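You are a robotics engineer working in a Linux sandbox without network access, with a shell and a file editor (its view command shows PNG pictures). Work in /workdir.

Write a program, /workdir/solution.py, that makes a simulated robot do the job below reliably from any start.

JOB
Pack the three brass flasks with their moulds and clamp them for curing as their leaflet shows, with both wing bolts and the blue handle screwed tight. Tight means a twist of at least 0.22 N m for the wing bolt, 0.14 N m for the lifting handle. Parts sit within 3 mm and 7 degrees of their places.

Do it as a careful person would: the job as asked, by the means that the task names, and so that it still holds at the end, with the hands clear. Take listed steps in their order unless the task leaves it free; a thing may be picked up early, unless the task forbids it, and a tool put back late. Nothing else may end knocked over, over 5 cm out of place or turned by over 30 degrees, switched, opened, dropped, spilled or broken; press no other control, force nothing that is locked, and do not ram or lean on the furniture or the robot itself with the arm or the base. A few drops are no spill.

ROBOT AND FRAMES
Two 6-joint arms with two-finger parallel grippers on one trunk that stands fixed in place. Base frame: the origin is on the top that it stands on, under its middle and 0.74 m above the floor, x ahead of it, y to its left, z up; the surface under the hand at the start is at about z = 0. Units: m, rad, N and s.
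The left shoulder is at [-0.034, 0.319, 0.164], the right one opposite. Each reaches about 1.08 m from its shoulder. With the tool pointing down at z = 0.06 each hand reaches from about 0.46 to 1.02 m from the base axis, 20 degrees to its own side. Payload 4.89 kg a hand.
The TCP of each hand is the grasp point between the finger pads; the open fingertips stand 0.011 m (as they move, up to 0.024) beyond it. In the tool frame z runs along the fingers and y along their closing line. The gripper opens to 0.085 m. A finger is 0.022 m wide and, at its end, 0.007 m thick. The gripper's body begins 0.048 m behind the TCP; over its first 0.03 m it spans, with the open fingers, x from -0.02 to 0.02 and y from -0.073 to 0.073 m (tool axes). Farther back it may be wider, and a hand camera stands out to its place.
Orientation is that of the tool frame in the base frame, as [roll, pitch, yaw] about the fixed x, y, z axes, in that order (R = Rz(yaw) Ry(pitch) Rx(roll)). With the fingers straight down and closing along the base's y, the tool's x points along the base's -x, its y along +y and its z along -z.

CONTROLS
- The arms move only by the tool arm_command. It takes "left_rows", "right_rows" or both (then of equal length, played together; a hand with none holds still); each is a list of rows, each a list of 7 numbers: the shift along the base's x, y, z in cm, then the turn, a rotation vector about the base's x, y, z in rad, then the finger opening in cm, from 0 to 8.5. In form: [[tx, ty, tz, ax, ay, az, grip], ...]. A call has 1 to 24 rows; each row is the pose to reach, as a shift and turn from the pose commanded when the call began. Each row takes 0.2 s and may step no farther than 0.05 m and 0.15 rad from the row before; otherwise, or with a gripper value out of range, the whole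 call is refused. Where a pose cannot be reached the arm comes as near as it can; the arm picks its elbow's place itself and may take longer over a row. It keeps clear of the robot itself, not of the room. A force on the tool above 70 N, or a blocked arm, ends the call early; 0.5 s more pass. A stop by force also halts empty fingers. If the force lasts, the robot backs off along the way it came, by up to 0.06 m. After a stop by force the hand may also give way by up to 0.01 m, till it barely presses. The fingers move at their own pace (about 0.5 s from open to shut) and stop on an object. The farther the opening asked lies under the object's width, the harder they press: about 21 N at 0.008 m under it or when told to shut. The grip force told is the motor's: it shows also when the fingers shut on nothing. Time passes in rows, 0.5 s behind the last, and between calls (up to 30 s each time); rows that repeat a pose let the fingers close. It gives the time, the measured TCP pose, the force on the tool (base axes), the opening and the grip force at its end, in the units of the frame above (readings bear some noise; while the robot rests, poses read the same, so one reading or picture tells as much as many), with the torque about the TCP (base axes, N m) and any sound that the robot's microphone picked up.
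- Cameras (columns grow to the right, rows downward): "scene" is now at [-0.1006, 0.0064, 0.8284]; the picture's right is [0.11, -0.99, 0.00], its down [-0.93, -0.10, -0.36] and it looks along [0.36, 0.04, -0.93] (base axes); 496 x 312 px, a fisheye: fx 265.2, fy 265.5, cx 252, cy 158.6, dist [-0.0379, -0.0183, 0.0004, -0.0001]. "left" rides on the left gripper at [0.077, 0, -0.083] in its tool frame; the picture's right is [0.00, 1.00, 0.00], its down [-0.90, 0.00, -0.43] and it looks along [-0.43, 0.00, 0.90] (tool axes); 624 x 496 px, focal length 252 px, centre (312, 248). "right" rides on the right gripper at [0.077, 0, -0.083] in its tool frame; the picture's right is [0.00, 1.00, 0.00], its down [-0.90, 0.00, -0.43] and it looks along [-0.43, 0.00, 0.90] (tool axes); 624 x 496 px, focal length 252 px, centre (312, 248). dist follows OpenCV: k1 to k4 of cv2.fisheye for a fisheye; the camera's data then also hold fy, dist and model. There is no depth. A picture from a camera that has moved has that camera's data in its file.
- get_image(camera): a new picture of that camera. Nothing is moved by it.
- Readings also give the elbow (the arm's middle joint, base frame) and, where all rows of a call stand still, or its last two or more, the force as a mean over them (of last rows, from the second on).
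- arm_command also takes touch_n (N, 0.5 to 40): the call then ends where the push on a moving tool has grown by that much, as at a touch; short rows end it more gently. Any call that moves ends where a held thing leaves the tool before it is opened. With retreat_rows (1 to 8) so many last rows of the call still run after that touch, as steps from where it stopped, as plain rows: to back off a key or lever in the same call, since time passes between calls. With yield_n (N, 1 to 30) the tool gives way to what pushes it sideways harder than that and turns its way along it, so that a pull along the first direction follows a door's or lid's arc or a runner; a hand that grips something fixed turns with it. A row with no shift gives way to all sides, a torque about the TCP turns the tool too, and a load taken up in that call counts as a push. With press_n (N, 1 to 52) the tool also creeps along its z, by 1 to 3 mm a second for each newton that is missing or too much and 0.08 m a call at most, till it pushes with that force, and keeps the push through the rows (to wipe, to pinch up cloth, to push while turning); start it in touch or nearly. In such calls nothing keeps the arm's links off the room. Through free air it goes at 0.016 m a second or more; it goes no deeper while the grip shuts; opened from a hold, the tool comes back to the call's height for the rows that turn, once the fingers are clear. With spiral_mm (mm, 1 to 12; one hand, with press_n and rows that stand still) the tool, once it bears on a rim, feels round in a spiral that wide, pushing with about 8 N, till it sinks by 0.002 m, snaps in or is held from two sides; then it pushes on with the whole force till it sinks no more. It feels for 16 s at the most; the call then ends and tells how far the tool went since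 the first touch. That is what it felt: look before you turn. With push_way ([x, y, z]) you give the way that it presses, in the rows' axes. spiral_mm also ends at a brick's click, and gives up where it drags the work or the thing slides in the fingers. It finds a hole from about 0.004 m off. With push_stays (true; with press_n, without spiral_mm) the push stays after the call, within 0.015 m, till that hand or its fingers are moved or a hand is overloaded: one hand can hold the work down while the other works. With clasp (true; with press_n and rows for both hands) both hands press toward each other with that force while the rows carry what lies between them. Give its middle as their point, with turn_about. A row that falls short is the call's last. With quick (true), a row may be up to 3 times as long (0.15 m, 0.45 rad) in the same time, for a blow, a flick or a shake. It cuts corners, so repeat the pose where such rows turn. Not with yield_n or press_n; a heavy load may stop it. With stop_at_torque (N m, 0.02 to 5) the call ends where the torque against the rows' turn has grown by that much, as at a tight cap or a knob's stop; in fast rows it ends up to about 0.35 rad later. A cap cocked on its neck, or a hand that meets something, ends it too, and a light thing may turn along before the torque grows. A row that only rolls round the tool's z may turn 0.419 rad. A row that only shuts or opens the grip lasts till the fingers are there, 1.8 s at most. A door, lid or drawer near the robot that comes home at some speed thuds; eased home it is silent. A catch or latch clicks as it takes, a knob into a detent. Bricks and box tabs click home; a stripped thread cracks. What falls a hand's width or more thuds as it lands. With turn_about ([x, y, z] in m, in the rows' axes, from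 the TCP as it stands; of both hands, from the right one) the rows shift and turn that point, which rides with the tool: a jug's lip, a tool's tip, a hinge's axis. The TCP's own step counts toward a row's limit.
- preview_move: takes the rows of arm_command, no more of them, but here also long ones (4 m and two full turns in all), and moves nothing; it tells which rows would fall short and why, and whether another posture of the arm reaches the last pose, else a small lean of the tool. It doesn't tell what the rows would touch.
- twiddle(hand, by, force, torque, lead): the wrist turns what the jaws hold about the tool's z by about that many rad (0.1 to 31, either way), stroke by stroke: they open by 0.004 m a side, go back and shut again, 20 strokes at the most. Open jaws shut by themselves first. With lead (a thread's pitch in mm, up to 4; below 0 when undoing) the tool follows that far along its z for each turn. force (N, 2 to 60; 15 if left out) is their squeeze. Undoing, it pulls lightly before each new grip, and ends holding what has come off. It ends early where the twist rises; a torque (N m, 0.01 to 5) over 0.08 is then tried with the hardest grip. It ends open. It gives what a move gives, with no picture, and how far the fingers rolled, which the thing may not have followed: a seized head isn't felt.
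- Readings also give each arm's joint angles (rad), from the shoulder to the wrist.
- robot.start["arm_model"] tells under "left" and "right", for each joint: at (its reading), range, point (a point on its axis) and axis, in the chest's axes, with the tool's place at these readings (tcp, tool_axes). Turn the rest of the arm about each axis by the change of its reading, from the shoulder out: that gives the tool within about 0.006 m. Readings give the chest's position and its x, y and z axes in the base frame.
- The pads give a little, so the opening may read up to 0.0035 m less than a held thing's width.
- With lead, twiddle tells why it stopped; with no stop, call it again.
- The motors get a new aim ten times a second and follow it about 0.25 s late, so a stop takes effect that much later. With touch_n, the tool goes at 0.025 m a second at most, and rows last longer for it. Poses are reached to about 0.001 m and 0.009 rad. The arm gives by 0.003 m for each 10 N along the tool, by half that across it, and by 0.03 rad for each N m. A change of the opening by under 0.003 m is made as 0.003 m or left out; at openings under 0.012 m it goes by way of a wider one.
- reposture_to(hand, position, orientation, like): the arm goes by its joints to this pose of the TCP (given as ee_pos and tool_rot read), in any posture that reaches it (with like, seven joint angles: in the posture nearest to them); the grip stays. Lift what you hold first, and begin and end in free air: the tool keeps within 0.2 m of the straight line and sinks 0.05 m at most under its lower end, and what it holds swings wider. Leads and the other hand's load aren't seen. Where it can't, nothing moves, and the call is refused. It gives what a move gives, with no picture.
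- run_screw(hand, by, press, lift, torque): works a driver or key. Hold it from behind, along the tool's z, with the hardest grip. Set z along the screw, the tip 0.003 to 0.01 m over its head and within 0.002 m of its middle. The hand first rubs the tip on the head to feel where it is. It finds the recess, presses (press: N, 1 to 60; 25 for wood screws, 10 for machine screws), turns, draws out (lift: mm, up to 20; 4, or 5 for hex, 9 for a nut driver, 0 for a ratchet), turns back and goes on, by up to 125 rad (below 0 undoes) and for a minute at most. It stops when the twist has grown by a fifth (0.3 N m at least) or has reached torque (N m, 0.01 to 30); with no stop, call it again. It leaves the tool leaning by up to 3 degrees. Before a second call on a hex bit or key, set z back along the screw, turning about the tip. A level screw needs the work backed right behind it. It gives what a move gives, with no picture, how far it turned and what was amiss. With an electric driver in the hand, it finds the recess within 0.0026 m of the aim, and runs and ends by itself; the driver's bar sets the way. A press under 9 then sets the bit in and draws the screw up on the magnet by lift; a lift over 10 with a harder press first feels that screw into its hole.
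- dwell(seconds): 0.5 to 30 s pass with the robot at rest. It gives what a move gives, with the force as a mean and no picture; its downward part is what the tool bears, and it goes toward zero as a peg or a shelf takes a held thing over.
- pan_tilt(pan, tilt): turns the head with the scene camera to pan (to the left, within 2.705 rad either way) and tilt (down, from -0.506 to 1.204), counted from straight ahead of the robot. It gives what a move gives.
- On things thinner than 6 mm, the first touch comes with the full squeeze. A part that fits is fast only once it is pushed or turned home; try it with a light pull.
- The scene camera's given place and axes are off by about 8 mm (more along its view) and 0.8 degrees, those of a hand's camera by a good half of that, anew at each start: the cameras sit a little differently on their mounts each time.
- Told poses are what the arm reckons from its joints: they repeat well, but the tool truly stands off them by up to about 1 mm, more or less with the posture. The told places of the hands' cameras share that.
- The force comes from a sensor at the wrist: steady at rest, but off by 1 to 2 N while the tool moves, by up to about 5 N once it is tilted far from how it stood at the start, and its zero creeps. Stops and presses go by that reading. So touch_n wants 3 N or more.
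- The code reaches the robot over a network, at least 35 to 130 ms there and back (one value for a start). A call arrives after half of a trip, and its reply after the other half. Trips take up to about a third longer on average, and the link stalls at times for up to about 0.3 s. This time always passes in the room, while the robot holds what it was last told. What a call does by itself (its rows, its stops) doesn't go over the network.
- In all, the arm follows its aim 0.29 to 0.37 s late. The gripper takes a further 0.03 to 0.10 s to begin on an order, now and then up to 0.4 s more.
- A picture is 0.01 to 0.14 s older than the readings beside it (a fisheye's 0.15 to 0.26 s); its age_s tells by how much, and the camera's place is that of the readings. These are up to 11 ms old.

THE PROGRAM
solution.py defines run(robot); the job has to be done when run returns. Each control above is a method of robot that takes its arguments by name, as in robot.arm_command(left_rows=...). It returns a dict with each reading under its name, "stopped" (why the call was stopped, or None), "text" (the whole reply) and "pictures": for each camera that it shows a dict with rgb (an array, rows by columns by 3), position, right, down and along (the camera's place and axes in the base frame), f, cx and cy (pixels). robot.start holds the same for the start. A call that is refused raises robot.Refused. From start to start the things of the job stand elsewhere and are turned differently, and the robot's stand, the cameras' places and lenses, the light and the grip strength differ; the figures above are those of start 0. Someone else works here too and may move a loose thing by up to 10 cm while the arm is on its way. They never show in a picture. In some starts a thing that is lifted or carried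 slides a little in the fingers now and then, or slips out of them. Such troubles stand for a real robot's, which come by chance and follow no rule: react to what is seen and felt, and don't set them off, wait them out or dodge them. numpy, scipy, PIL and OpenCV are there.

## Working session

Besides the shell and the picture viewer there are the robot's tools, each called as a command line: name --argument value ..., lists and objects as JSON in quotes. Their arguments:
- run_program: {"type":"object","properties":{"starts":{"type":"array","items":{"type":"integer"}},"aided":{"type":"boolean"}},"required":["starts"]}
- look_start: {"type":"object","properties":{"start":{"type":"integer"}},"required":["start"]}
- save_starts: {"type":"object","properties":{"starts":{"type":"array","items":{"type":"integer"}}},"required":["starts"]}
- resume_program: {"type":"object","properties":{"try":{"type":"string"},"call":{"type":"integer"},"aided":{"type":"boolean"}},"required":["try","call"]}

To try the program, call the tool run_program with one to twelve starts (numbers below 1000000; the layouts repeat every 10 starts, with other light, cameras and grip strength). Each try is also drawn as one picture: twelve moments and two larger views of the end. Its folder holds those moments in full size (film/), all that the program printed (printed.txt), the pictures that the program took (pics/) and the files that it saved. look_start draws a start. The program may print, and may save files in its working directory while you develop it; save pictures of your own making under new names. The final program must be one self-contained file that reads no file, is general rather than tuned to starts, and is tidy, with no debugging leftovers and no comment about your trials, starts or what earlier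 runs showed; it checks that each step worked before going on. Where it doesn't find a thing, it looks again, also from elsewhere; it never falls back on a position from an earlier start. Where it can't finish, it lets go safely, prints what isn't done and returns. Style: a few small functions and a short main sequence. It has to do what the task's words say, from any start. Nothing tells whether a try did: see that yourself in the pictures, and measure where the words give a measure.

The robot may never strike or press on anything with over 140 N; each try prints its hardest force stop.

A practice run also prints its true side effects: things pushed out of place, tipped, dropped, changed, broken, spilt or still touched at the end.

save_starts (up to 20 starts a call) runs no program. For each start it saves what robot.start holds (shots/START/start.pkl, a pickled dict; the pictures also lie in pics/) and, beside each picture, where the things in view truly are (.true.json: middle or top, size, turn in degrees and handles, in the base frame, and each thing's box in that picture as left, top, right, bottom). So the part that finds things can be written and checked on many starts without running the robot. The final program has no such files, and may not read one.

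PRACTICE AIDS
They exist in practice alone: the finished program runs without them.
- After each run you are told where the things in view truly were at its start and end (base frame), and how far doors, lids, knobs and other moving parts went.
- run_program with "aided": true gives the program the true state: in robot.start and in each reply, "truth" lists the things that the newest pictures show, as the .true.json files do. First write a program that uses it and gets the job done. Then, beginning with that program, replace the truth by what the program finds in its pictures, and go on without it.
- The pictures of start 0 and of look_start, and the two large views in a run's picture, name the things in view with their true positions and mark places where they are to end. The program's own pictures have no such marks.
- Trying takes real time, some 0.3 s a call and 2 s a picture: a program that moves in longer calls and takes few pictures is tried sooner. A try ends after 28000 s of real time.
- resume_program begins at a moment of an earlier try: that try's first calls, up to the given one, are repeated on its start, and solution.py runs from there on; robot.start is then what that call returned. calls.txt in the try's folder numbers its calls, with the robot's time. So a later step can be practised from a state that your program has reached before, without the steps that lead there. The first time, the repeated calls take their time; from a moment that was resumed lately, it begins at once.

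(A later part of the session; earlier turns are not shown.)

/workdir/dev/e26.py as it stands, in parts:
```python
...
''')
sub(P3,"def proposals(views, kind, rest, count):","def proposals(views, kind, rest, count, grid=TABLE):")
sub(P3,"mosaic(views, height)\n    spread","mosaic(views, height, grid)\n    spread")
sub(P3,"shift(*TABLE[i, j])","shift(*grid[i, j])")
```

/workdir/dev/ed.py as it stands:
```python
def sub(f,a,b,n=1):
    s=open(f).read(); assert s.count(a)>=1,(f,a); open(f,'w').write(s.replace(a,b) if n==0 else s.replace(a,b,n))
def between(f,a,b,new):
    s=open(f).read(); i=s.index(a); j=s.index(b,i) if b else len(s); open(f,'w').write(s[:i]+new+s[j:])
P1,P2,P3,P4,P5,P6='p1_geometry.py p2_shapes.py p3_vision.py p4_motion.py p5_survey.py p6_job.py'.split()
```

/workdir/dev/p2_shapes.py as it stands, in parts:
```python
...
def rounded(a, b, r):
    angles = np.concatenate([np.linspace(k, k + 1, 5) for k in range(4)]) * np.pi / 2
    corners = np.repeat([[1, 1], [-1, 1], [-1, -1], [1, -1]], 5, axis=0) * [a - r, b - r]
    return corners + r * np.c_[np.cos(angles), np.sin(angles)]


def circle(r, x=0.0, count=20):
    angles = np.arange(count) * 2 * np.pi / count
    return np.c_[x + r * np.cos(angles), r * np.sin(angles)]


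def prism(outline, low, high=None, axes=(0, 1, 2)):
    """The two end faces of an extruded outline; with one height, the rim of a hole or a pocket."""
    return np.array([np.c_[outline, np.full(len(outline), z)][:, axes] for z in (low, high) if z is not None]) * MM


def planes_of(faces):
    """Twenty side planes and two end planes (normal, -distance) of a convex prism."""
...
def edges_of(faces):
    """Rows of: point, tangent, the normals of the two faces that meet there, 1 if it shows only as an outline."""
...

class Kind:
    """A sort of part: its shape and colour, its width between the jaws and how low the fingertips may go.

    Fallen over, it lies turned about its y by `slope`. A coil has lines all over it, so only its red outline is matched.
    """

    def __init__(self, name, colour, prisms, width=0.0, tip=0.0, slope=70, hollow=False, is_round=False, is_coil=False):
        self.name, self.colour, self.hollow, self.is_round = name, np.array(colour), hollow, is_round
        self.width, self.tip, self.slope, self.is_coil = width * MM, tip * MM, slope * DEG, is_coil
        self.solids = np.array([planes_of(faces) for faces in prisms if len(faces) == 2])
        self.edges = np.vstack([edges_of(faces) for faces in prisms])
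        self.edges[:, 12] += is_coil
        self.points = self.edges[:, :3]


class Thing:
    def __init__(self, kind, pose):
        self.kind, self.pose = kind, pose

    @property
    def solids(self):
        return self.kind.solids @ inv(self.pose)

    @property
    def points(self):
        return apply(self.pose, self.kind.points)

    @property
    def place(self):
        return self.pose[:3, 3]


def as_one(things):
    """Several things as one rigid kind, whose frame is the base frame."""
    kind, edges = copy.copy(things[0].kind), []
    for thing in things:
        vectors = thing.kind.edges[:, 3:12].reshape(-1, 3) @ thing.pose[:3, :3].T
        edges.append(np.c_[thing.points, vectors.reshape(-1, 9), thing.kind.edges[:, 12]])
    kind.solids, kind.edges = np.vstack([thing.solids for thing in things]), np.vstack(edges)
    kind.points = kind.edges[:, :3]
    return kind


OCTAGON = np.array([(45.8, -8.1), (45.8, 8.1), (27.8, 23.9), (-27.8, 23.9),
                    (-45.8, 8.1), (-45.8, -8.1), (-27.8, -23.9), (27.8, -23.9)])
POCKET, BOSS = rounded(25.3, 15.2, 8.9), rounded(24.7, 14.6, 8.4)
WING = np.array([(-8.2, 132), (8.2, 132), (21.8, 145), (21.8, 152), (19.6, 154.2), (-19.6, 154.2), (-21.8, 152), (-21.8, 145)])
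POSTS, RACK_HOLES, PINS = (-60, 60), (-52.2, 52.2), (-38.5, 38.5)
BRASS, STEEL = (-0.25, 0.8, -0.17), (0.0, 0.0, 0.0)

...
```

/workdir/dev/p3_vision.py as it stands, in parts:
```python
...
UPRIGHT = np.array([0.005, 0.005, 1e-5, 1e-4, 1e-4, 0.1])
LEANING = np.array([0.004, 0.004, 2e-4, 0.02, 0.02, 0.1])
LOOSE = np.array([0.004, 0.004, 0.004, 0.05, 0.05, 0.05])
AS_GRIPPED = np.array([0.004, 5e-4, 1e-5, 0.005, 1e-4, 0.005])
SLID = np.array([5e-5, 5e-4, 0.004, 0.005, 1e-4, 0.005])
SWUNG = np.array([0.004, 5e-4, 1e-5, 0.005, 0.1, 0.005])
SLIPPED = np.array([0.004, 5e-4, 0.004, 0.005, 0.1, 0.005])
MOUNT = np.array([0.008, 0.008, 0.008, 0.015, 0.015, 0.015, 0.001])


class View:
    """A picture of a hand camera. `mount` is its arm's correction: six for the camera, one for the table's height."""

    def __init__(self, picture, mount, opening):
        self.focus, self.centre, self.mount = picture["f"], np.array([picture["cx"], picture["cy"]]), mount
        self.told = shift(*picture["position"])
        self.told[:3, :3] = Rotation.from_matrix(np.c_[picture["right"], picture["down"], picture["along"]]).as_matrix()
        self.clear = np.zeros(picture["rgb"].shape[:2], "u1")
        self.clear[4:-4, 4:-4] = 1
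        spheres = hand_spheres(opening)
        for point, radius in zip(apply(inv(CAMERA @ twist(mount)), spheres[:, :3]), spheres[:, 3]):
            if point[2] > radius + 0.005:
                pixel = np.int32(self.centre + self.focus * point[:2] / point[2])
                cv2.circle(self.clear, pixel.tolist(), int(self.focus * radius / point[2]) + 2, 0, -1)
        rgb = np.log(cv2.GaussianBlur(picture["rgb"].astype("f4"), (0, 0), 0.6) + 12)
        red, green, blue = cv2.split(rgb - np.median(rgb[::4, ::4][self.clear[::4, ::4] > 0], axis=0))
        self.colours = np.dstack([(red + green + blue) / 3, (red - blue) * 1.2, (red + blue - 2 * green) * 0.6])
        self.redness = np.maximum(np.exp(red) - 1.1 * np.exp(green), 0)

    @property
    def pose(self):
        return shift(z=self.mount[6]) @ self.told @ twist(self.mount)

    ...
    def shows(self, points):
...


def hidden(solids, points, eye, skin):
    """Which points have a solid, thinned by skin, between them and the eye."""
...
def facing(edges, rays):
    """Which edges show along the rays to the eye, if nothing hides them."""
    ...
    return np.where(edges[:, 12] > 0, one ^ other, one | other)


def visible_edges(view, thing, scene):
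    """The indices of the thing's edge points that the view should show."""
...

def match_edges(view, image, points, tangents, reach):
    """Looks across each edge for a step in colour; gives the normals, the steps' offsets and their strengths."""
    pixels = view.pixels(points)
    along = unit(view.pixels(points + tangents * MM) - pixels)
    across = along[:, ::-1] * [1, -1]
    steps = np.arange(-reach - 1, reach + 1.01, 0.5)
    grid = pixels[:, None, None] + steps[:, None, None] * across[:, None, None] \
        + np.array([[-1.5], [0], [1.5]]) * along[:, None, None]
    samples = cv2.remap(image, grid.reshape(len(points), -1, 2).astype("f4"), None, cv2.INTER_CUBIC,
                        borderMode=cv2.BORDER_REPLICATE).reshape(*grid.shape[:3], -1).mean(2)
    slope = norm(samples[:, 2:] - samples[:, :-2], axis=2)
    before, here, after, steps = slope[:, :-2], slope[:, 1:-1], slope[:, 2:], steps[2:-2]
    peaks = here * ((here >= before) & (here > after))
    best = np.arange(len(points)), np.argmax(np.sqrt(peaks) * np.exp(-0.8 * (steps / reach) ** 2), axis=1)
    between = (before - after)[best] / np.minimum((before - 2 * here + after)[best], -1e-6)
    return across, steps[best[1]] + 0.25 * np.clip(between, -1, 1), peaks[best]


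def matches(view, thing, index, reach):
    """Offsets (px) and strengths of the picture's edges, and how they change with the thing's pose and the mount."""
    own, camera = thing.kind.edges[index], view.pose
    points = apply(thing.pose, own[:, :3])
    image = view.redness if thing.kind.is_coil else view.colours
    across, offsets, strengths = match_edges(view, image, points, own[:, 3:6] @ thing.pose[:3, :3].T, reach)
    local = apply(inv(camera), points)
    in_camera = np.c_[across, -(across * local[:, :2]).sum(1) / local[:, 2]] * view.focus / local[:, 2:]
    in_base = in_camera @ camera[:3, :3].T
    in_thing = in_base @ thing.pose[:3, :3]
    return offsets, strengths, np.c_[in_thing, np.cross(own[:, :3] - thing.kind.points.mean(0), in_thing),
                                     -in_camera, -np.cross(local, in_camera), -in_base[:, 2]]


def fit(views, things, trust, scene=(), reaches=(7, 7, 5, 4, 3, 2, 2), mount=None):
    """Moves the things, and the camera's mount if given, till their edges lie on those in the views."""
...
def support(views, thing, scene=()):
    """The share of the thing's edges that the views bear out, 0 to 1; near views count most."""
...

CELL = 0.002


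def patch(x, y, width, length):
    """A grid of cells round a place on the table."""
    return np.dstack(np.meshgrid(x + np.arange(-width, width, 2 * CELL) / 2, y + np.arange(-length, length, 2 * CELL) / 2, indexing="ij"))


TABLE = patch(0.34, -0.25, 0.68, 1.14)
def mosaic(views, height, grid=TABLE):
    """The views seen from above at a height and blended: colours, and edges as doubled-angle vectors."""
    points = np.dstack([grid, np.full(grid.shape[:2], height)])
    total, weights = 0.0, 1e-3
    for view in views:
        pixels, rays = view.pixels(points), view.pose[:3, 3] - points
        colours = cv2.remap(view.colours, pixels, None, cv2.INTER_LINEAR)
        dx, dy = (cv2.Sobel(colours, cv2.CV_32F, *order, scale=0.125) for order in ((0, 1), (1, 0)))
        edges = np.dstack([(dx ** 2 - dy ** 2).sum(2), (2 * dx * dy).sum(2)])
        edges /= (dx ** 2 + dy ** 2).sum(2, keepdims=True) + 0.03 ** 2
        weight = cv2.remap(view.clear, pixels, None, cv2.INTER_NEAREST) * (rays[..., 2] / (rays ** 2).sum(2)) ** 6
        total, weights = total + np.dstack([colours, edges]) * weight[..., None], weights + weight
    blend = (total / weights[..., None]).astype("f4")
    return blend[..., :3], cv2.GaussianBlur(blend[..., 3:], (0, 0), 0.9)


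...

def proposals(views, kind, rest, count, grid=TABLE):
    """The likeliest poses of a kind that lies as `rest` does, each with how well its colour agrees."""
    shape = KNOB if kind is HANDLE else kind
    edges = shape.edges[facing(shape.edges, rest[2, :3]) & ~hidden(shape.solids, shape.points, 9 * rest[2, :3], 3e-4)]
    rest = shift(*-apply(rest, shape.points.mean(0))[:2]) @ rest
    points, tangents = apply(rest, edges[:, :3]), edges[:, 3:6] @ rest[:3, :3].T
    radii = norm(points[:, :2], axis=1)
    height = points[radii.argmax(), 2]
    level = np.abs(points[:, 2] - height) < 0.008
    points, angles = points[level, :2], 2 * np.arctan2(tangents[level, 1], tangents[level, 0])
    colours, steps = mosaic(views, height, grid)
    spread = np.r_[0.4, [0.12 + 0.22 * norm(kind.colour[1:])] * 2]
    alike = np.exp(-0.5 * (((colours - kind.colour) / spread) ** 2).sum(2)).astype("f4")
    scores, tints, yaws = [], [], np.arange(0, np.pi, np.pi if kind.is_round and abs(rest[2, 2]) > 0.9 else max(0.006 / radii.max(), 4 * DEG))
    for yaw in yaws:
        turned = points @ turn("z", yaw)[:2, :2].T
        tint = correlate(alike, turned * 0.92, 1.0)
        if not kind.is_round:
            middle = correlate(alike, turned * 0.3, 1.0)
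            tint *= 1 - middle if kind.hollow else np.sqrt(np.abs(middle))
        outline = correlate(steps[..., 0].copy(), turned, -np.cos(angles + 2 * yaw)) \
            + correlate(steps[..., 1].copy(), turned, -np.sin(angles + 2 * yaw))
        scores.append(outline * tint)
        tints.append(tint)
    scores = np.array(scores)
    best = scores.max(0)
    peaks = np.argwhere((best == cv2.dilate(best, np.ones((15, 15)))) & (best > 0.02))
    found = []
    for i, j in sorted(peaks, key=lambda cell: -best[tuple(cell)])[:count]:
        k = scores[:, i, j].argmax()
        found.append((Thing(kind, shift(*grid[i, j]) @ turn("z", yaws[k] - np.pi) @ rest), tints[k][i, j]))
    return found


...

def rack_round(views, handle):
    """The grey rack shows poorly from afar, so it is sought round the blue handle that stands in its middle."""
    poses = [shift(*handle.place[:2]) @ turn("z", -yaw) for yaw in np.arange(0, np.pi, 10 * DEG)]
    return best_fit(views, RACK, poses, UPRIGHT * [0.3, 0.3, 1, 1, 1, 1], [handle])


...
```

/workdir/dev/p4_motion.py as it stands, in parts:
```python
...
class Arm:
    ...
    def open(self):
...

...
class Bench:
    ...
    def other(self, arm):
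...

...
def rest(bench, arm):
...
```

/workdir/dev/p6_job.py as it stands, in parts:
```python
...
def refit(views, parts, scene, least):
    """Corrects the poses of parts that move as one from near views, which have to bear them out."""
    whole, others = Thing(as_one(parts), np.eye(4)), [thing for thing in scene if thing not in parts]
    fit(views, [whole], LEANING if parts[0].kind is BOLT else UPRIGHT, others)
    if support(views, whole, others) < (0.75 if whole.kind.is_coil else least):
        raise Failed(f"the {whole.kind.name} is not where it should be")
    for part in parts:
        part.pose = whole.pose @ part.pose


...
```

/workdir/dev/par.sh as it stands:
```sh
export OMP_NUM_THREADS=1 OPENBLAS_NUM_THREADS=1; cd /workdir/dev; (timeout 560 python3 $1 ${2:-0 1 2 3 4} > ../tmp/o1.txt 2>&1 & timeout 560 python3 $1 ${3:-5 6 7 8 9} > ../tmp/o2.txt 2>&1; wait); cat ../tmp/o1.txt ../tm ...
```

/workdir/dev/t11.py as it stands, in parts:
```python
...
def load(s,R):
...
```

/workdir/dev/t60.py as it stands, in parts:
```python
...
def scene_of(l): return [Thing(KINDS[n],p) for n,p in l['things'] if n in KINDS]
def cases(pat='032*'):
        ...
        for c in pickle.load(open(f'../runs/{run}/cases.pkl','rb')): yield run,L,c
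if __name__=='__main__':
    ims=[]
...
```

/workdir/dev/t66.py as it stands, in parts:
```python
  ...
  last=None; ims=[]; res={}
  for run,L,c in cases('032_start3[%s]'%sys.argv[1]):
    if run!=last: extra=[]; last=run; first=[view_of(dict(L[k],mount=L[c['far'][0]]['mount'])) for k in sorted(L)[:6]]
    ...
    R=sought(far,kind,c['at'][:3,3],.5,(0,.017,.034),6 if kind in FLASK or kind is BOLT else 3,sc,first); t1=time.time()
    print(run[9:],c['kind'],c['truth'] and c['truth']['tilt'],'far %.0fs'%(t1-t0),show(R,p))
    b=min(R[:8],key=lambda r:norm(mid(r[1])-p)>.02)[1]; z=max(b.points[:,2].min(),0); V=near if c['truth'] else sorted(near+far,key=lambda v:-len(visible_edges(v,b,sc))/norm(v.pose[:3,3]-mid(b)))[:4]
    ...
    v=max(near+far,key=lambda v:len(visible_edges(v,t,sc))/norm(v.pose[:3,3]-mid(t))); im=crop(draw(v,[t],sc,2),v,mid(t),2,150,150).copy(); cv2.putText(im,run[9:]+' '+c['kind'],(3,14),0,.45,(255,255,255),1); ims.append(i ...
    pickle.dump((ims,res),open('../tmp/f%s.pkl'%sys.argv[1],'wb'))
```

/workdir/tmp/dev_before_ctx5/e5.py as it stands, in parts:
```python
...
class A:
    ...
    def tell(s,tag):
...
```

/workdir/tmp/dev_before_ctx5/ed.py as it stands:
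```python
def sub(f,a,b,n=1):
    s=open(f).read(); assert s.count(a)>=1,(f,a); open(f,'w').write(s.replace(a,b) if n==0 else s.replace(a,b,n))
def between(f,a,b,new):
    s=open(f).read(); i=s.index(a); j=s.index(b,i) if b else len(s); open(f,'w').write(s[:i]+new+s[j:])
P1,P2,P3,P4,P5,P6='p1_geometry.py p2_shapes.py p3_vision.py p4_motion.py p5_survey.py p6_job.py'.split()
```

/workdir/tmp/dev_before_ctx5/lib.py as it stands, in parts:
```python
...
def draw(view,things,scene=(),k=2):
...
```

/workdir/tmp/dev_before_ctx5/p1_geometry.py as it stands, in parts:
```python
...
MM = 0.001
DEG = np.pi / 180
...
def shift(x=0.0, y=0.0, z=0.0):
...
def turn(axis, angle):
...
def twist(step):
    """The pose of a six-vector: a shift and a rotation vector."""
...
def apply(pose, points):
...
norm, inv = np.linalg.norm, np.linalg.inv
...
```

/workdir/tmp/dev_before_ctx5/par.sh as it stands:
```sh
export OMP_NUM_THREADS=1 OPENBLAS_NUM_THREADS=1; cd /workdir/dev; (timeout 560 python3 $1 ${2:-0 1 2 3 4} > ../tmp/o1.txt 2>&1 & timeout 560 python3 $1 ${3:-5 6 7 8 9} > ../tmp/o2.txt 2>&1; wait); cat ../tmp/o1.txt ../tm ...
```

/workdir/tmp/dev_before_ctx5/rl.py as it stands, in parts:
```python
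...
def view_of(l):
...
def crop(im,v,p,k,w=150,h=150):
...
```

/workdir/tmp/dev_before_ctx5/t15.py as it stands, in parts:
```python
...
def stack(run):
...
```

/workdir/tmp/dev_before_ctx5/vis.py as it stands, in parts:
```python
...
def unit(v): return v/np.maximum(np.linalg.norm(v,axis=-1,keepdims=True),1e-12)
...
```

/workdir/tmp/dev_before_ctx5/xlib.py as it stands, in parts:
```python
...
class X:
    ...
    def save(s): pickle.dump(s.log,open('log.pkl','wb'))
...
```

View /workdir/tmp/v.png

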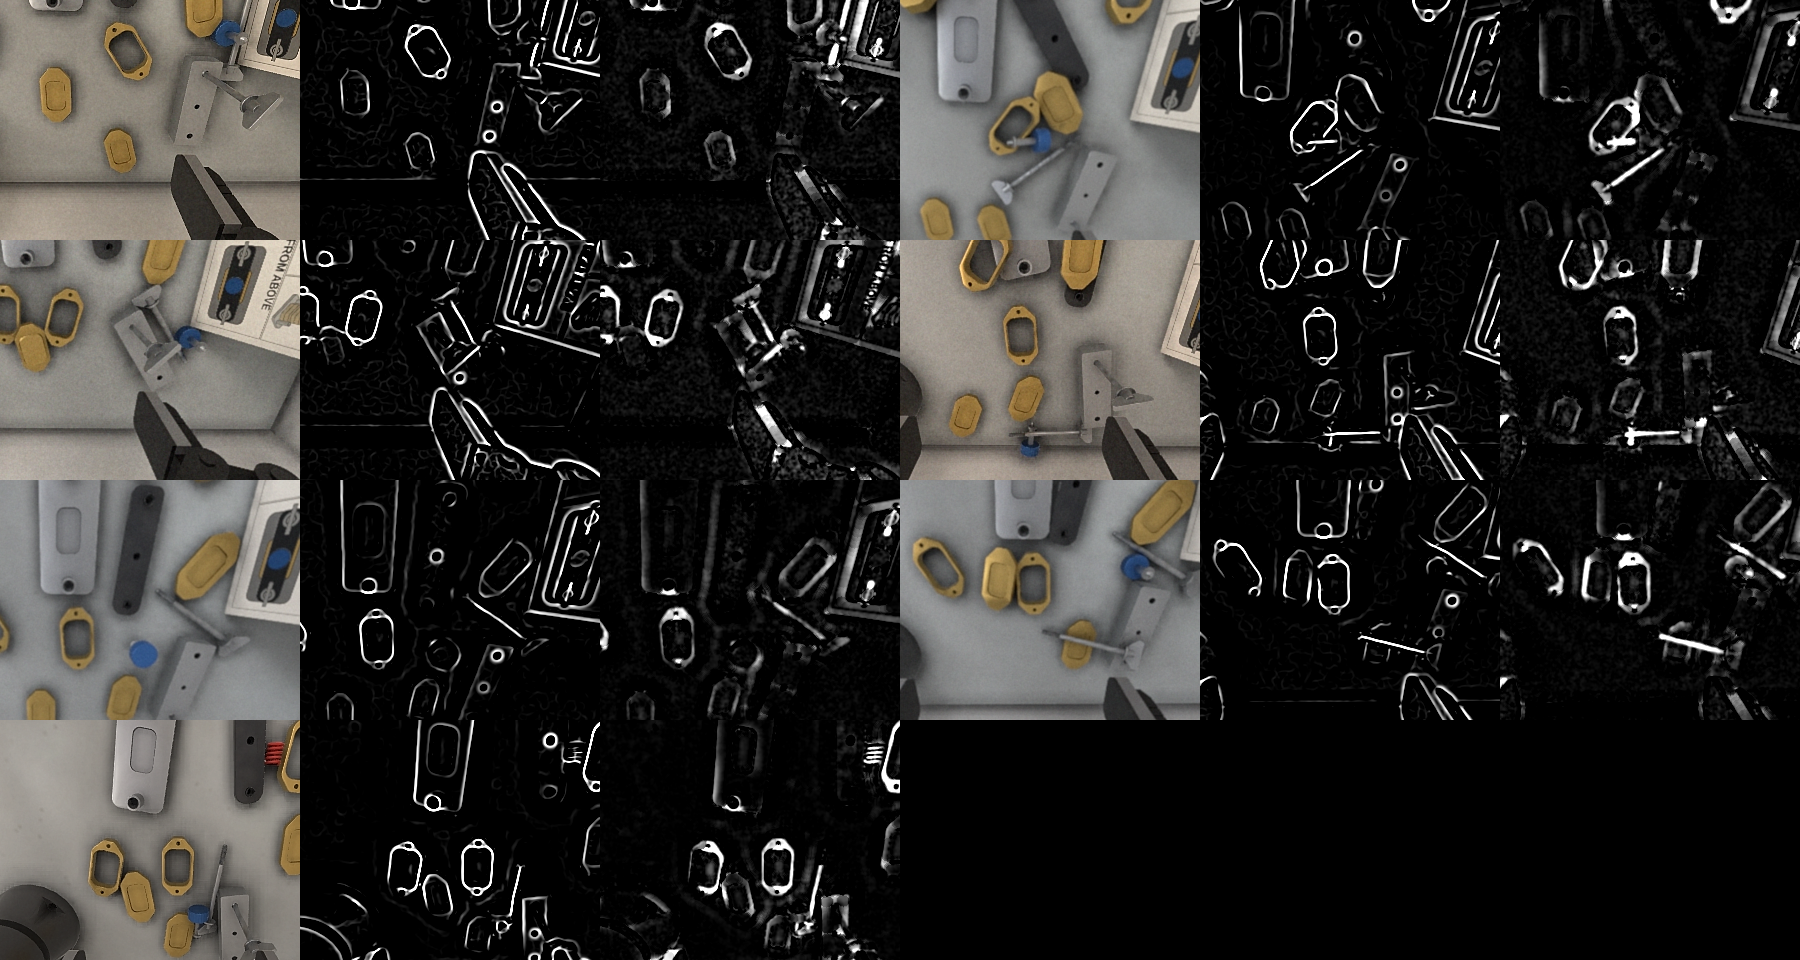

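```bash
cd /workdir/dev; cat > e27.py <<'E'
from ed import *
between(P2,'class Kind:','class Thing:','''class Kind:
    """A sort of part: its shape, main body first, its colour, its width between the jaws and how low the fingertips may go.

    `by_outline`: only its outline is matched, in a picture that brings out its colour.
    """

    def __init__(self, name, colour, prisms, width=0.0, tip=0.0, hollow=False, is_round=False, by_outline=False):
        self.name, self.colour, self.body, self.width, self.tip = name, colour, prisms[0], width * MM, tip * MM
        self.hollow, self.is_round, self.by_outline = hollow, is_round, by_outline
        self.solids = np.array([planes_of(faces) for faces in prisms if len(faces) == 2])
        self.edges = np.vstack([edges_of(faces) for faces in prisms])
        self.edges[:, 12] += by_outline
        self.points, self.middle = self.edges[:, :3], self.body.mean((0, 1))


''')
sub(P2,'''        return self.pose[:3, 3]

''','''        return self.pose[:3, 3]

    @property
    def middle(self):
        return apply(self.pose, self.kind.middle)

    def nudged(self, change):
        """Its pose after a change, given in its own axes, about its middle."""
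        return self.pose @ shift(*self.kind.middle) @ change @ shift(*-self.kind.middle)

''')
sub(P2,'''    kind.points = kind.edges[:, :3]
    return kind
''','''    kind.points, kind.middle = kind.edges[:, :3], things[0].middle
    return kind


@functools.cache
def silhouette(kind):
    """The mere outline of a part's body, which a fit finds from farther off than the part's many edges."""
    return Kind(kind.name, kind.colour, [kind.body], hollow=kind.hollow, is_round=kind.is_round, by_outline=True)
''')
between(P2,'BRASS, STEEL =',None,'''BRASS, STEEL, RED = (-0.25, 0.8, -0.17), (0.0, 0.0, 0.0), (-0.4, 1.0, 0.45)

BASE = Kind("base", STEEL, [prism(rounded(73.8, 35.9, 11.7), 0, 14), prism(POCKET, 14)]
            + [prism(circle(9, x), 14, 62.4) for x in POSTS] + [prism(circle(6.6, x), 62.4) for x in POSTS])
LOWER = Kind("lower half", BRASS, [prism(OCTAGON, 3.1, 18.8), prism(BOSS, 0, 3.1), prism(rounded(30.8, 20.7, 13.2), 18.8)]
             + [prism(circle(2.4, x, 8), 18.8, 29.3) for x in PINS], width=48, tip=5)
UPPER = Kind("upper half", BRASS, [prism(OCTAGON, 0, 17.9), prism(rounded(29.9, 19.9, 12.5), 17.9)]
             + [prism(circle(2.8, x, 8), 17.9) for x in PINS], width=48, tip=3, hollow=True)
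LID = Kind("lid", BRASS, [prism(OCTAGON, 3.8, 12.1), prism(rounded(29.3, 19.3, 12), 0, 3.8), prism(POCKET, 12.1)],
           width=48, tip=4.2)
FLASK = (LOWER, UPPER, LID)
MOULD = [prism(rounded(29.65, 19.5, 12.6), 2, 18.7), prism(rounded(28.15, 18, 11.1), 20.7)]
MOULDS = [Kind(f"{name} mould", colour, MOULD, width=38.5, tip=13)
          for name, colour in (("yellow", (0.0, 0.95, -0.28)), ("blue", (0.0, -0.39, 0.08)), ("pink", (0.15, 0.44, 0.16)))]
PLATE = Kind("pressure plate", (-0.8, 0.0, 0.0),
             [prism(rounded(74.5, 18.8, 10.7), 3.2, 14.1), prism(BOSS, 0, 3.2), prism(circle(4.4, 0, 12), 14.1)]
             + [prism(circle(5.9, x, 12), 14.1, 20) for x in POSTS] + [prism(circle(4.5, x, 12), 20) for x in POSTS],
             width=38, tip=4.5)
SPRING = Kind("spring", RED, [prism(circle(10.3), 2.8, 25)], width=20, tip=9, is_round=True, by_outline=True)
HANDLE = Kind("handle", (-0.4, -1.1, 0.0), [prism(circle(17.2), 41.3, 58), prism(circle(5, 0, 12), 11.5, 41.3),
                                            prism(circle(8.3), 7.5, 9.1), prism(circle(3.8, 0, 12), 0, 7.5)],
              width=34, tip=42, is_round=True)
ROD = [prism(circle(3.8, 0, 12), 0, 130)]
HEAD = [prism(WING, -2.9, 2.9, axes=(2, 0, 1)), prism(circle(6, 0, 12), 132, 145.5), prism(circle(10.7), 130, 132)]
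BOLT = Kind("wing bolt", STEEL, ROD + HEAD, width=44, tip=142)
BOLT_HEAD, BOLT_SHAFT = Kind("bolt's head", STEEL, HEAD), Kind("bolt's shaft", STEEL, ROD)
RACK = Kind("rack", STEEL, [prism(rounded(70.1, 22.2, 4.3), 0, 33.6)]
            + [prism(circle(4.3, x, 12), 33.6) for x in (0, *RACK_HOLES)])
''')
sub(P3,'''SLIPPED = np.array([0.004, 5e-4, 0.004, 0.005, 0.1, 0.005])
''','''SLIPPED = np.array([0.004, 5e-4, 0.004, 0.005, 0.1, 0.005])
TUMBLED = np.array([0.006, 0.006, 0.006, 0.2, 0.2, 0.2])
''')
sub(P3,"LOOSE = np.array([0.004, 0.004, 0.004, 0.05, 0.05, 0.05])\n","")
sub(P3,'''        self.redness = np.maximum(np.exp(red) - 1.1 * np.exp(green), 0)
''','''        self.highlights = {RED: np.maximum(np.exp(red) - 1.1 * np.exp(green), 0), STEEL: gleam(self.colours, 13)}

    def highlight(self, colour):
        """A picture in which what has a colour is bright."""
        if colour not in self.highlights:
            self.highlights[colour] = 0.4 * self.colours @ unit(np.multiply(colour, [1e-4, 1, 1])).astype("f4")
        return self.highlights[colour]
''')
sub(P3,'''class View:''','''def gleam(colours, width):
    """Brings out what is narrow and brighter than its surroundings, as a steel rod is."""
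    disc = cv2.getStructuringElement(cv2.MORPH_ELLIPSE, (width, width))
    return cv2.morphologyEx(cv2.GaussianBlur(colours[..., 0].copy(), (0, 0), 0.8), cv2.MORPH_TOPHAT, disc)


class View:''')
between(P3,'def match_edges(','    before, here','''def match_edges(view, thing, points, tangents, reach):
    """Looks across each edge for a step in colour; gives the normals, the steps' offsets and their strengths."""
    pixels, kind = view.pixels(points), thing.kind
    along = unit(view.pixels(points + tangents * MM) - pixels)
    across = along[:, ::-1] * [1, -1]
    steps = np.arange(-reach - 1, reach + 1.01, 0.5)
    grid = pixels[:, None, None] + steps[:, None, None] * across[:, None, None] \\
        + np.array([[-1.5], [0], [1.5]]) * along[:, None, None]
    image = view.highlight(kind.colour) if kind.by_outline else view.colours
    samples = cv2.remap(image, grid.reshape(len(points), -1, 2).astype("f4"), None, cv2.INTER_CUBIC,
                        borderMode=cv2.BORDER_REPLICATE).reshape(*grid.shape[:3], -1).mean(2)
    rises, inward = samples[:, 2:] - samples[:, :-2], np.sign(((view.pixels(thing.middle) - pixels) * across).sum(1))
    slope = np.maximum(rises[..., 0] * inward[:, None], 0) if kind.by_outline else norm(rises, axis=2)
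''')
sub(P3,'''    image = view.redness if thing.kind.is_coil else view.colours
''','')
sub(P3,"match_edges(view, image, points, own","match_edges(view, thing, points, own")
between(P3,'def proposals(','    for yaw in yaws','''def proposals(views, kind, rest, count):
    """The likeliest poses of a kind that lies as `rest` does, each with how well its colour agrees."""
    edges = kind.edges[facing(kind.edges, rest[2, :3]) & ~hidden(kind.solids, kind.points, 9 * rest[2, :3], 3e-4)]
    points, tangents = apply(rest, edges[:, :3]), edges[:, 3:6] @ rest[:3, :3].T
    radii = norm(points[:, :2], axis=1)
    height = points[radii.argmax(), 2]
    level = np.abs(points[:, 2] - height) < 0.008
    points, angles = points[level, :2], 2 * np.arctan2(tangents[level, 1], tangents[level, 0])
    colours, steps = mosaic(views, height)
    spread = np.r_[0.4, [0.12 + 0.22 * norm(kind.colour[1:])] * 2]
    alike = np.exp(-0.5 * (((colours - kind.colour) / spread) ** 2).sum(2)).astype("f4")
    if kind is silhouette(BOLT):
        alike *= np.minimum(gleam(colours, 7) / 0.12, 1)
    step = np.pi if kind.is_round and rest[2, 2] > 0.9 else min(0.008 / radii.max(), 0.3)
    scores, tints, yaws = [], [], np.arange(0, np.pi, step / 2 if kind is silhouette(BOLT) else step)
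''')
sub(P3,"shift(*grid[i, j])","shift(*TABLE[i, j])")
between(P3,'CELL = 0.002','    total, weights =','''CELL = 0.002
TABLE = np.stack(np.meshgrid(np.arange(0.0, 0.68, CELL), np.arange(-0.82, 0.32, CELL), indexing="ij"), axis=-1)


def mosaic(views, height):
    """The views seen from above at a height and blended: colours, and edges as doubled-angle vectors."""
    points = np.dstack([TABLE, np.full(TABLE.shape[:2], height)])
''')
sub(P3,'''def rack_round(''','''def resting(kind, attitude):
    """The pose in which a part lies on the table in some attitude, with its middle over the origin."""
    return shift(*-apply(attitude, kind.middle)[:2], -apply(attitude, kind.points)[:, 2].min()) @ attitude


def rating(views, thing, scene):
    """The thing's support, less the share of it that would lie under the table or on other things' edges."""
    points = thing.points[::2]
    is_taken = cdist(points, np.vstack([other.points for other in scene])).min(1) < 0.002
    return support(views, thing, scene) - np.mean(is_taken | (points[:, 2] < -0.001))


def guesses(views, shape, poses, scene, earlier):
    """Where a silhouette may be, best first: at one of the poses, or lying anyhow where earlier views showed no such thing."""
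    things = [Thing(shape, pose) for pose in poses]
    for attitude, z in itertools.product((np.eye(4), turn("y", np.pi / 2), turn("x", np.pi / 2)), (0, 0.017, 0.034)):
        things += [thing for thing, _ in proposals(views, shape, shift(z=z) @ resting(shape, attitude), 8)]
    scores = {}
    for k, thing in enumerate(things):
        fit(views, [thing], TUMBLED, reaches=(9, 7, 5, 4, 3, 2))
        scores[thing] = rating(views, thing, scene) - (0.1 if k < len(poses) else support(earlier, thing))
    return sorted(things, key=scores.get, reverse=True)


KICKS = np.random.default_rng(0).normal(size=(60, 6))


def refined(views, thing, scene, kicks, reaches):
    """Fits a thing, and again after each of some kicks to the best pose so far; gives the best and its rating."""
    half, best = np.ptp(thing.kind.body, axis=(0, 1)) / 2, -np.inf
    scale = np.r_[0.003 + 0.12 * half, 0.012 / np.hypot(half[[1, 0, 0]], half[[2, 2, 1]])]
    for kick in [np.zeros(6), *kicks * scale]:
        trial = Thing(thing.kind, thing.nudged(twist(kick)))
        fit(views, [trial], TUMBLED, scene, reaches)
        if (score := rating(views, trial, scene)) > best:
            thing, best = trial, score
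    return thing, best


def doubt(views, thing):
    """How much speaks against a part's top being where the pose has it, for parts whose edges do not tell."""
    if thing.kind not in MOULDS:
        return float(thing.kind is UPPER and thing.pose[2, 2] < 0)
    teeth, colour = apply(thing.pose, np.linspace((-0.006, 0, 0.022), (0.006, 0, 0.022), 5)), thing.kind.colour
    tints = [cv2.remap(view.highlight(colour), view.pixels(teeth)[None], None, cv2.INTER_LINEAR).mean() for view in views
             if unit(view.pose[:3, 3] - thing.place) @ thing.pose[:3, 2] > 0.2 and view.shows(teeth).all()]
    return np.median(tints) / (0.4 * norm(colour[1:])) - 0.55 if tints else 0.0


def examine(views, kind, guess, scene):
    """Finds how a part lies from near views: first its silhouette, then which way up it is. Gives it and its rating."""
    body, _ = refined(views, guess, scene, KICKS, (12, 8, 5, 3, 2, 2))
    heads = [(z * MM, spin * DEG) for z in range(-24, 25, 6) for spin in range(0, 180, 30)] if kind is BOLT else [(0, 0)]
    sides = []
    for flip in (np.eye(4), turn("x", np.pi)):
        starts = [Thing(kind, body.nudged(flip @ shift(z=z) @ turn("z", spin))) for z, spin in heads]
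        start, _ = max((refined(views, start, scene, KICKS[:0], (3, 3, 2)) for start in starts), key=lambda pair: pair[1])
        sides.append(refined(views, start, scene, 0.2 * KICKS[:12], (4, 3, 2, 2)))
    return max(sides, key=lambda pair: pair[1] - doubt(views, pair[0]))


def rack_round(''')
sub(P6,"whole.kind.is_coil","whole.kind is SPRING or whole.kind.by_outline")
sub(P6,"whole.kind is SPRING or whole.kind.by_outline","whole.kind.by_outline")
E
python3 e27.py; cat > t68.py <<'E'
from t60 import *
import lib
def mid(t): return t.points.mean(0)
def tl(t): return np.arccos(np.clip(t.pose[2,2],-1,1))/DEG
if __name__=='__main__':
  last=None; ims=[]; res={}
  for run,L,c in cases('032_start3[%s]'%sys.argv[1]):
    if run!=last: extra=[]; last=run; first=[view_of(dict(L[k],mount=L[c['far'][0]]['mount'])) for k in sorted(L)[:6]]
    kind=KINDS[c['kind']]; far=[view_of(L[k]) for k in c['far']]; near=[view_of(L[k]) for k in c['near']]; sc=scene_of(L[c['far'][0]])+extra; t0=time.time()
    for t in sc:
        if t not in extra: fit(far,[t],LEANING if t.kind is BOLT else UPRIGHT,sc)
    p=np.array(c['truth']['centre']) if c['truth'] else c['at'][:3,3]
    G=guesses(far,silhouette(kind),[],sc,first); t1=time.time(); D=[]
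    for g in G:
        if all(norm(g.middle-x.middle)>.025 for x in D): D.append(g)
    b=D[0]; V=near if c['truth'] else sorted(near+far,key=lambda v:-len(visible_edges(v,b,sc))/norm(v.pose[:3,3]-mid(b)))[:4]
    t,s=examine(V,kind,b,sc); o=Thing(kind,t.nudged(turn('x',np.pi)))
    print(run[9:],c['kind'],c['truth'] and c['truth']['tilt'],'far %.0fs'%(t1-t0),' | '.join('%.2f-%.2f d%.0f t%.0f'%(rating(far,g,sc),support(first,g),norm((g.middle-p)[:2])*1000,tl(g)) for g in D[:3]),' near %.0fs %.2f d%.0f t%.0f doubt %.2f/%.2f'%(time.time()-t1,s,norm((apply(t.pose,np.array([0,0,.013 if kind in MOULDS else kind.points[:,2].max()/2]))-p))*1000,tl(t),doubt(V,t),doubt(V,o)),flush=True)
    extra.append(t); res[run,c['near'][0]]=(kind.name,t.pose,[(x.kind.name,x.pose) for x in sc])
    v=max(near+far,key=lambda v:len(visible_edges(v,t,sc))/norm(v.pose[:3,3]-mid(t))**.3); im=crop(draw(v,[t],sc,2),v,mid(t),2,200,200).copy(); cv2.putText(im,run[9:]+' '+c['kind'],(3,14),0,.45,(255,255,255),1); ims.append(im)
    pickle.dump((ims,res),open('../tmp/f%s.pkl'%sys.argv[1],'wb'))
E
bash par.sh t68.py 012 34 | cut -c1-200
```

```text
30 spring 90 far 6s 0.46-0.01 d2 t29 | 0.42-0.10 d36 t12 | 0.59-0.41 d97 t11  near 2s 0.74 d1 t88 doubt 0.00/0.00
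31 pink mould 90 far 8s 0.52-0.03 d2 t94 | 0.28-0.06 d8 t90 | 0.44-0.35 d336 t5  near 3s 0.57 d1 t89 doubt -0.19/0.37
31 spring 90 far 6s 0.63-0.02 d1 t18 | 0.25-0.07 d25 t6 | 0.18-0.12 d222 t1  near 3s 0.77 d2 t86 doubt 0.00/0.00
31 blue mould 160 far 8s 0.75-0.05 d2 t16 | 0.24-0.04 d16 t90 | 0.09-0.03 d29 t80  near 3s 0.73 d2 t159 doubt 0.00/0.63
31 handle None far 6s 0.62-0.07 d85 t13 | 0.45-0.06 d489 t10 | 0.29-0.03 d87 t74  near 3s 0.62 d131 t179 doubt 0.00/0.00
31 wing bolt None far 17s 0.36-0.06 d178 t93 | 0.42-0.17 d207 t94 | 0.36-0.17 d262 t6  near 9s 0.58 d177 t93 doubt 0.00/0.00
31 pressure plate 16 far 12s 0.84-0.12 d2 t19 | 0.35-0.15 d372 t7 | 0.31-0.21 d45 t14  near 5s 0.74 d1 t16 doubt 0.00/0.00
32 lid 21 far 10s 0.60-0.04 d1 t17 | 0.21-0.06 d24 t83 | 0.15-0.04 d34 t97  near 3s 0.81 d0 t21 doubt 0.00/0.00
32 lower half 10 far 10s 0.77-0.03 d2 t12 | 0.21-0.04 d308 t16 | 0.11-0.04 d281 t90  near 4s 0.79 d1 t10 doubt 0.00/0.00
32 spring 90 far 6s 0.71-0.00 d1 t90 | 0.21-0.00 d14 t111 | 0.59-0.55 d204 t12  near 3s 0.71 d1 t90 doubt 0.00/0.00
32 blue mould 21 far 7s 0.69-0.07 d0 t16 | 0.17-0.05 d13 t88 | 0.15-0.04 d31 t91  near 4s 0.68 d1 t20 doubt -0.87/0.00
32 handle None far 5s 0.62-0.02 d146 t89 | 0.41-0.09 d396 t15 | 0.28-0.02 d125 t102  near 3s 0.75 d185 t76 doubt 0.00/0.00
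33 lower half 154 far 10s 0.54-0.01 d3 t5 | 0.22-0.08 d54 t89 | 0.28-0.18 d343 t92  near 4s 0.63 d1 t154 doubt 0.00/0.00
33 spring 90 far 6s 0.57-0.00 d2 t23 | 0.54-0.49 d285 t13 | 0.24-0.19 d259 t92  near 3s 0.70 d2 t87 doubt 0.00/0.00
33 handle None far 6s 0.51-0.02 d128 t92 | 0.22-0.01 d510 t7 | 0.23-0.02 d531 t8  near 3s 0.53 d170 t107 doubt 0.00/0.00
33 lid 27 far 10s 0.64-0.01 d1 t21 | 0.38-0.01 d223 t11 | 0.24-0.02 d41 t101  near 4s 0.73 d1 t26 doubt 0.00/0.00
33 wing bolt 87 far 17s 0.56-0.04 d11 t87 | 0.42-0.04 d478 t9 | 0.23-0.03 d72 t3  near 10s 0.67 d2 t86 doubt 0.00/0.00
34 lid 180 far 10s 0.79-0.02 d1 t4 | 0.17-0.09 d29 t106 | 0.17-0.10 d28 t89  near 4s 0.69 d1 t179 doubt 0.00/0.00
34 spring 90 far 6s 0.80-0.00 d1 t91 | 0.68-0.56 d379 t15 | 0.21-0.12 d137 t88  near 3s 0.77 d2 t88 doubt 0.00/0.00
34 yellow mould 180 far 8s 0.75-0.05 d2 t4 | 0.48-0.08 d184 t12 | 0.28-0.06 d17 t80  near 4s 0.73 d2 t176 doubt 0.00/0.47
34 handle None far 5s 0.57-0.08 d116 t92 | 0.12-0.06 d535 t3 | 0.35-0.31 d243 t124  near 3s 0.60 d162 t100 doubt 0.00/0.00
```

```bash
cd /workdir/dev; bash par.sh t68.py 57 89 | cut -c1-200; cat > t69.py <<'E'
import pickle,sys
from t60 import *
ims=[]
for s in ('012','34','57','89'):
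    I,R=pickle.load(open(f'../tmp/f{s}.pkl','rb')); ims+=[i for i,r in zip(I,R.values()) if r[0] in('wing bolt',)]
save([(255*(i/255)**.8).astype('u1') for i in ims],cols=4)
E
python3 t69.py
```

```text
35 blue mould 80 far 8s 0.66-0.17 d3 t70 | 0.20-0.08 d19 t89 | 0.08-0.04 d615 t92  near 4s 0.58 d1 t79 doubt -0.85/0.29
35 lid 165 far 10s 0.62-0.04 d2 t14 | 0.20-0.04 d29 t86 | 0.18-0.09 d56 t92  near 4s 0.67 d1 t166 doubt 0.00/0.00
35 spring 90 far 6s 0.42-0.00 d2 t6 | 0.21-0.13 d54 t5 | 0.25-0.18 d79 t6  near 2s 0.70 d2 t91 doubt 0.00/0.00
35 pink mould 90 far 8s 0.46-0.02 d4 t79 | 0.16-0.02 d28 t80 | 0.16-0.02 d12 t89  near 4s 0.59 d1 t97 doubt -0.20/0.25
35 handle None far 6s 0.49-0.03 d70 t14 | 0.44-0.14 d390 t80 | 0.21-0.03 d57 t91  near 3s 0.63 d88 t179 doubt 0.00/0.00
35 wing bolt None far 17s 0.46-0.05 d52 t94 | 0.20-0.06 d80 t3 | 0.17-0.04 d124 t92  near 9s 0.62 d96 t86 doubt 0.00/0.00
37 spring 90 far 6s 0.37-0.00 d3 t28 | 0.30-0.02 d22 t20 | 0.23-0.17 d350 t96  near 3s 0.66 d3 t90 doubt 0.00/0.00
37 blue mould 90 far 7s 0.62-0.05 d5 t93 | 0.32-0.05 d13 t97 | 0.20-0.05 d30 t90  near 3s 0.58 d1 t90 doubt -0.88/-0.76
37 upper half 17 far 10s 0.68-0.02 d2 t14 | 0.41-0.23 d358 t87 | 0.11-0.04 d92 t95  near 4s 0.77 d1 t18 doubt 0.00/1.00
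37 handle None far 5s 0.54-0.02 d156 t68 | 0.44-0.04 d475 t90 | 0.14-0.06 d471 t20  near 3s 0.65 d175 t73 doubt 0.00/0.00
37 wing bolt None far 17s 0.55-0.03 d135 t86 | 0.52-0.02 d134 t85 | 0.39-0.26 d516 t83  near 10s 0.60 d167 t96 doubt 0.00/0.00
38 handle None far 6s 0.54-0.03 d2 t13 | 0.15-0.02 d429 t8 | 0.09-0.01 d442 t7  near 3s 0.65 d72 t1 doubt 0.00/0.00
38 wing bolt None far 17s 0.39-0.04 d52 t94 | 0.36-0.06 d121 t85 | 0.28-0.05 d566 t91  near 10s 0.57 d105 t86 doubt 0.00/0.00
38 lid 23 far 10s 0.64-0.01 d0 t9 | 0.60-0.01 d258 t4 | 0.29-0.01 d245 t96  near 4s 0.77 d1 t23 doubt 0.00/0.00
38 wing bolt None far 17s 0.59-0.03 d75 t109 | 0.53-0.04 d100 t109 | 0.42-0.07 d173 t87  near 10s 0.60 d92 t71 doubt 0.00/0.00
39 spring 90 far 6s 0.60-0.00 d3 t23 | 0.09-0.01 d186 t4 | 0.29-0.26 d413 t78  near 3s 0.77 d0 t93 doubt 0.00/0.00
39 handle None far 6s 0.70-0.04 d52 t90 | 0.19-0.16 d553 t23 | 0.25-0.22 d740 t8  near 3s 0.71 d104 t90 doubt 0.00/0.00
39 wing bolt None far 17s 0.51-0.02 d133 t88 | 0.28-0.03 d111 t12 | 0.15-0.06 d174 t4  near 10s 0.70 d165 t86 doubt 0.00/0.00
```

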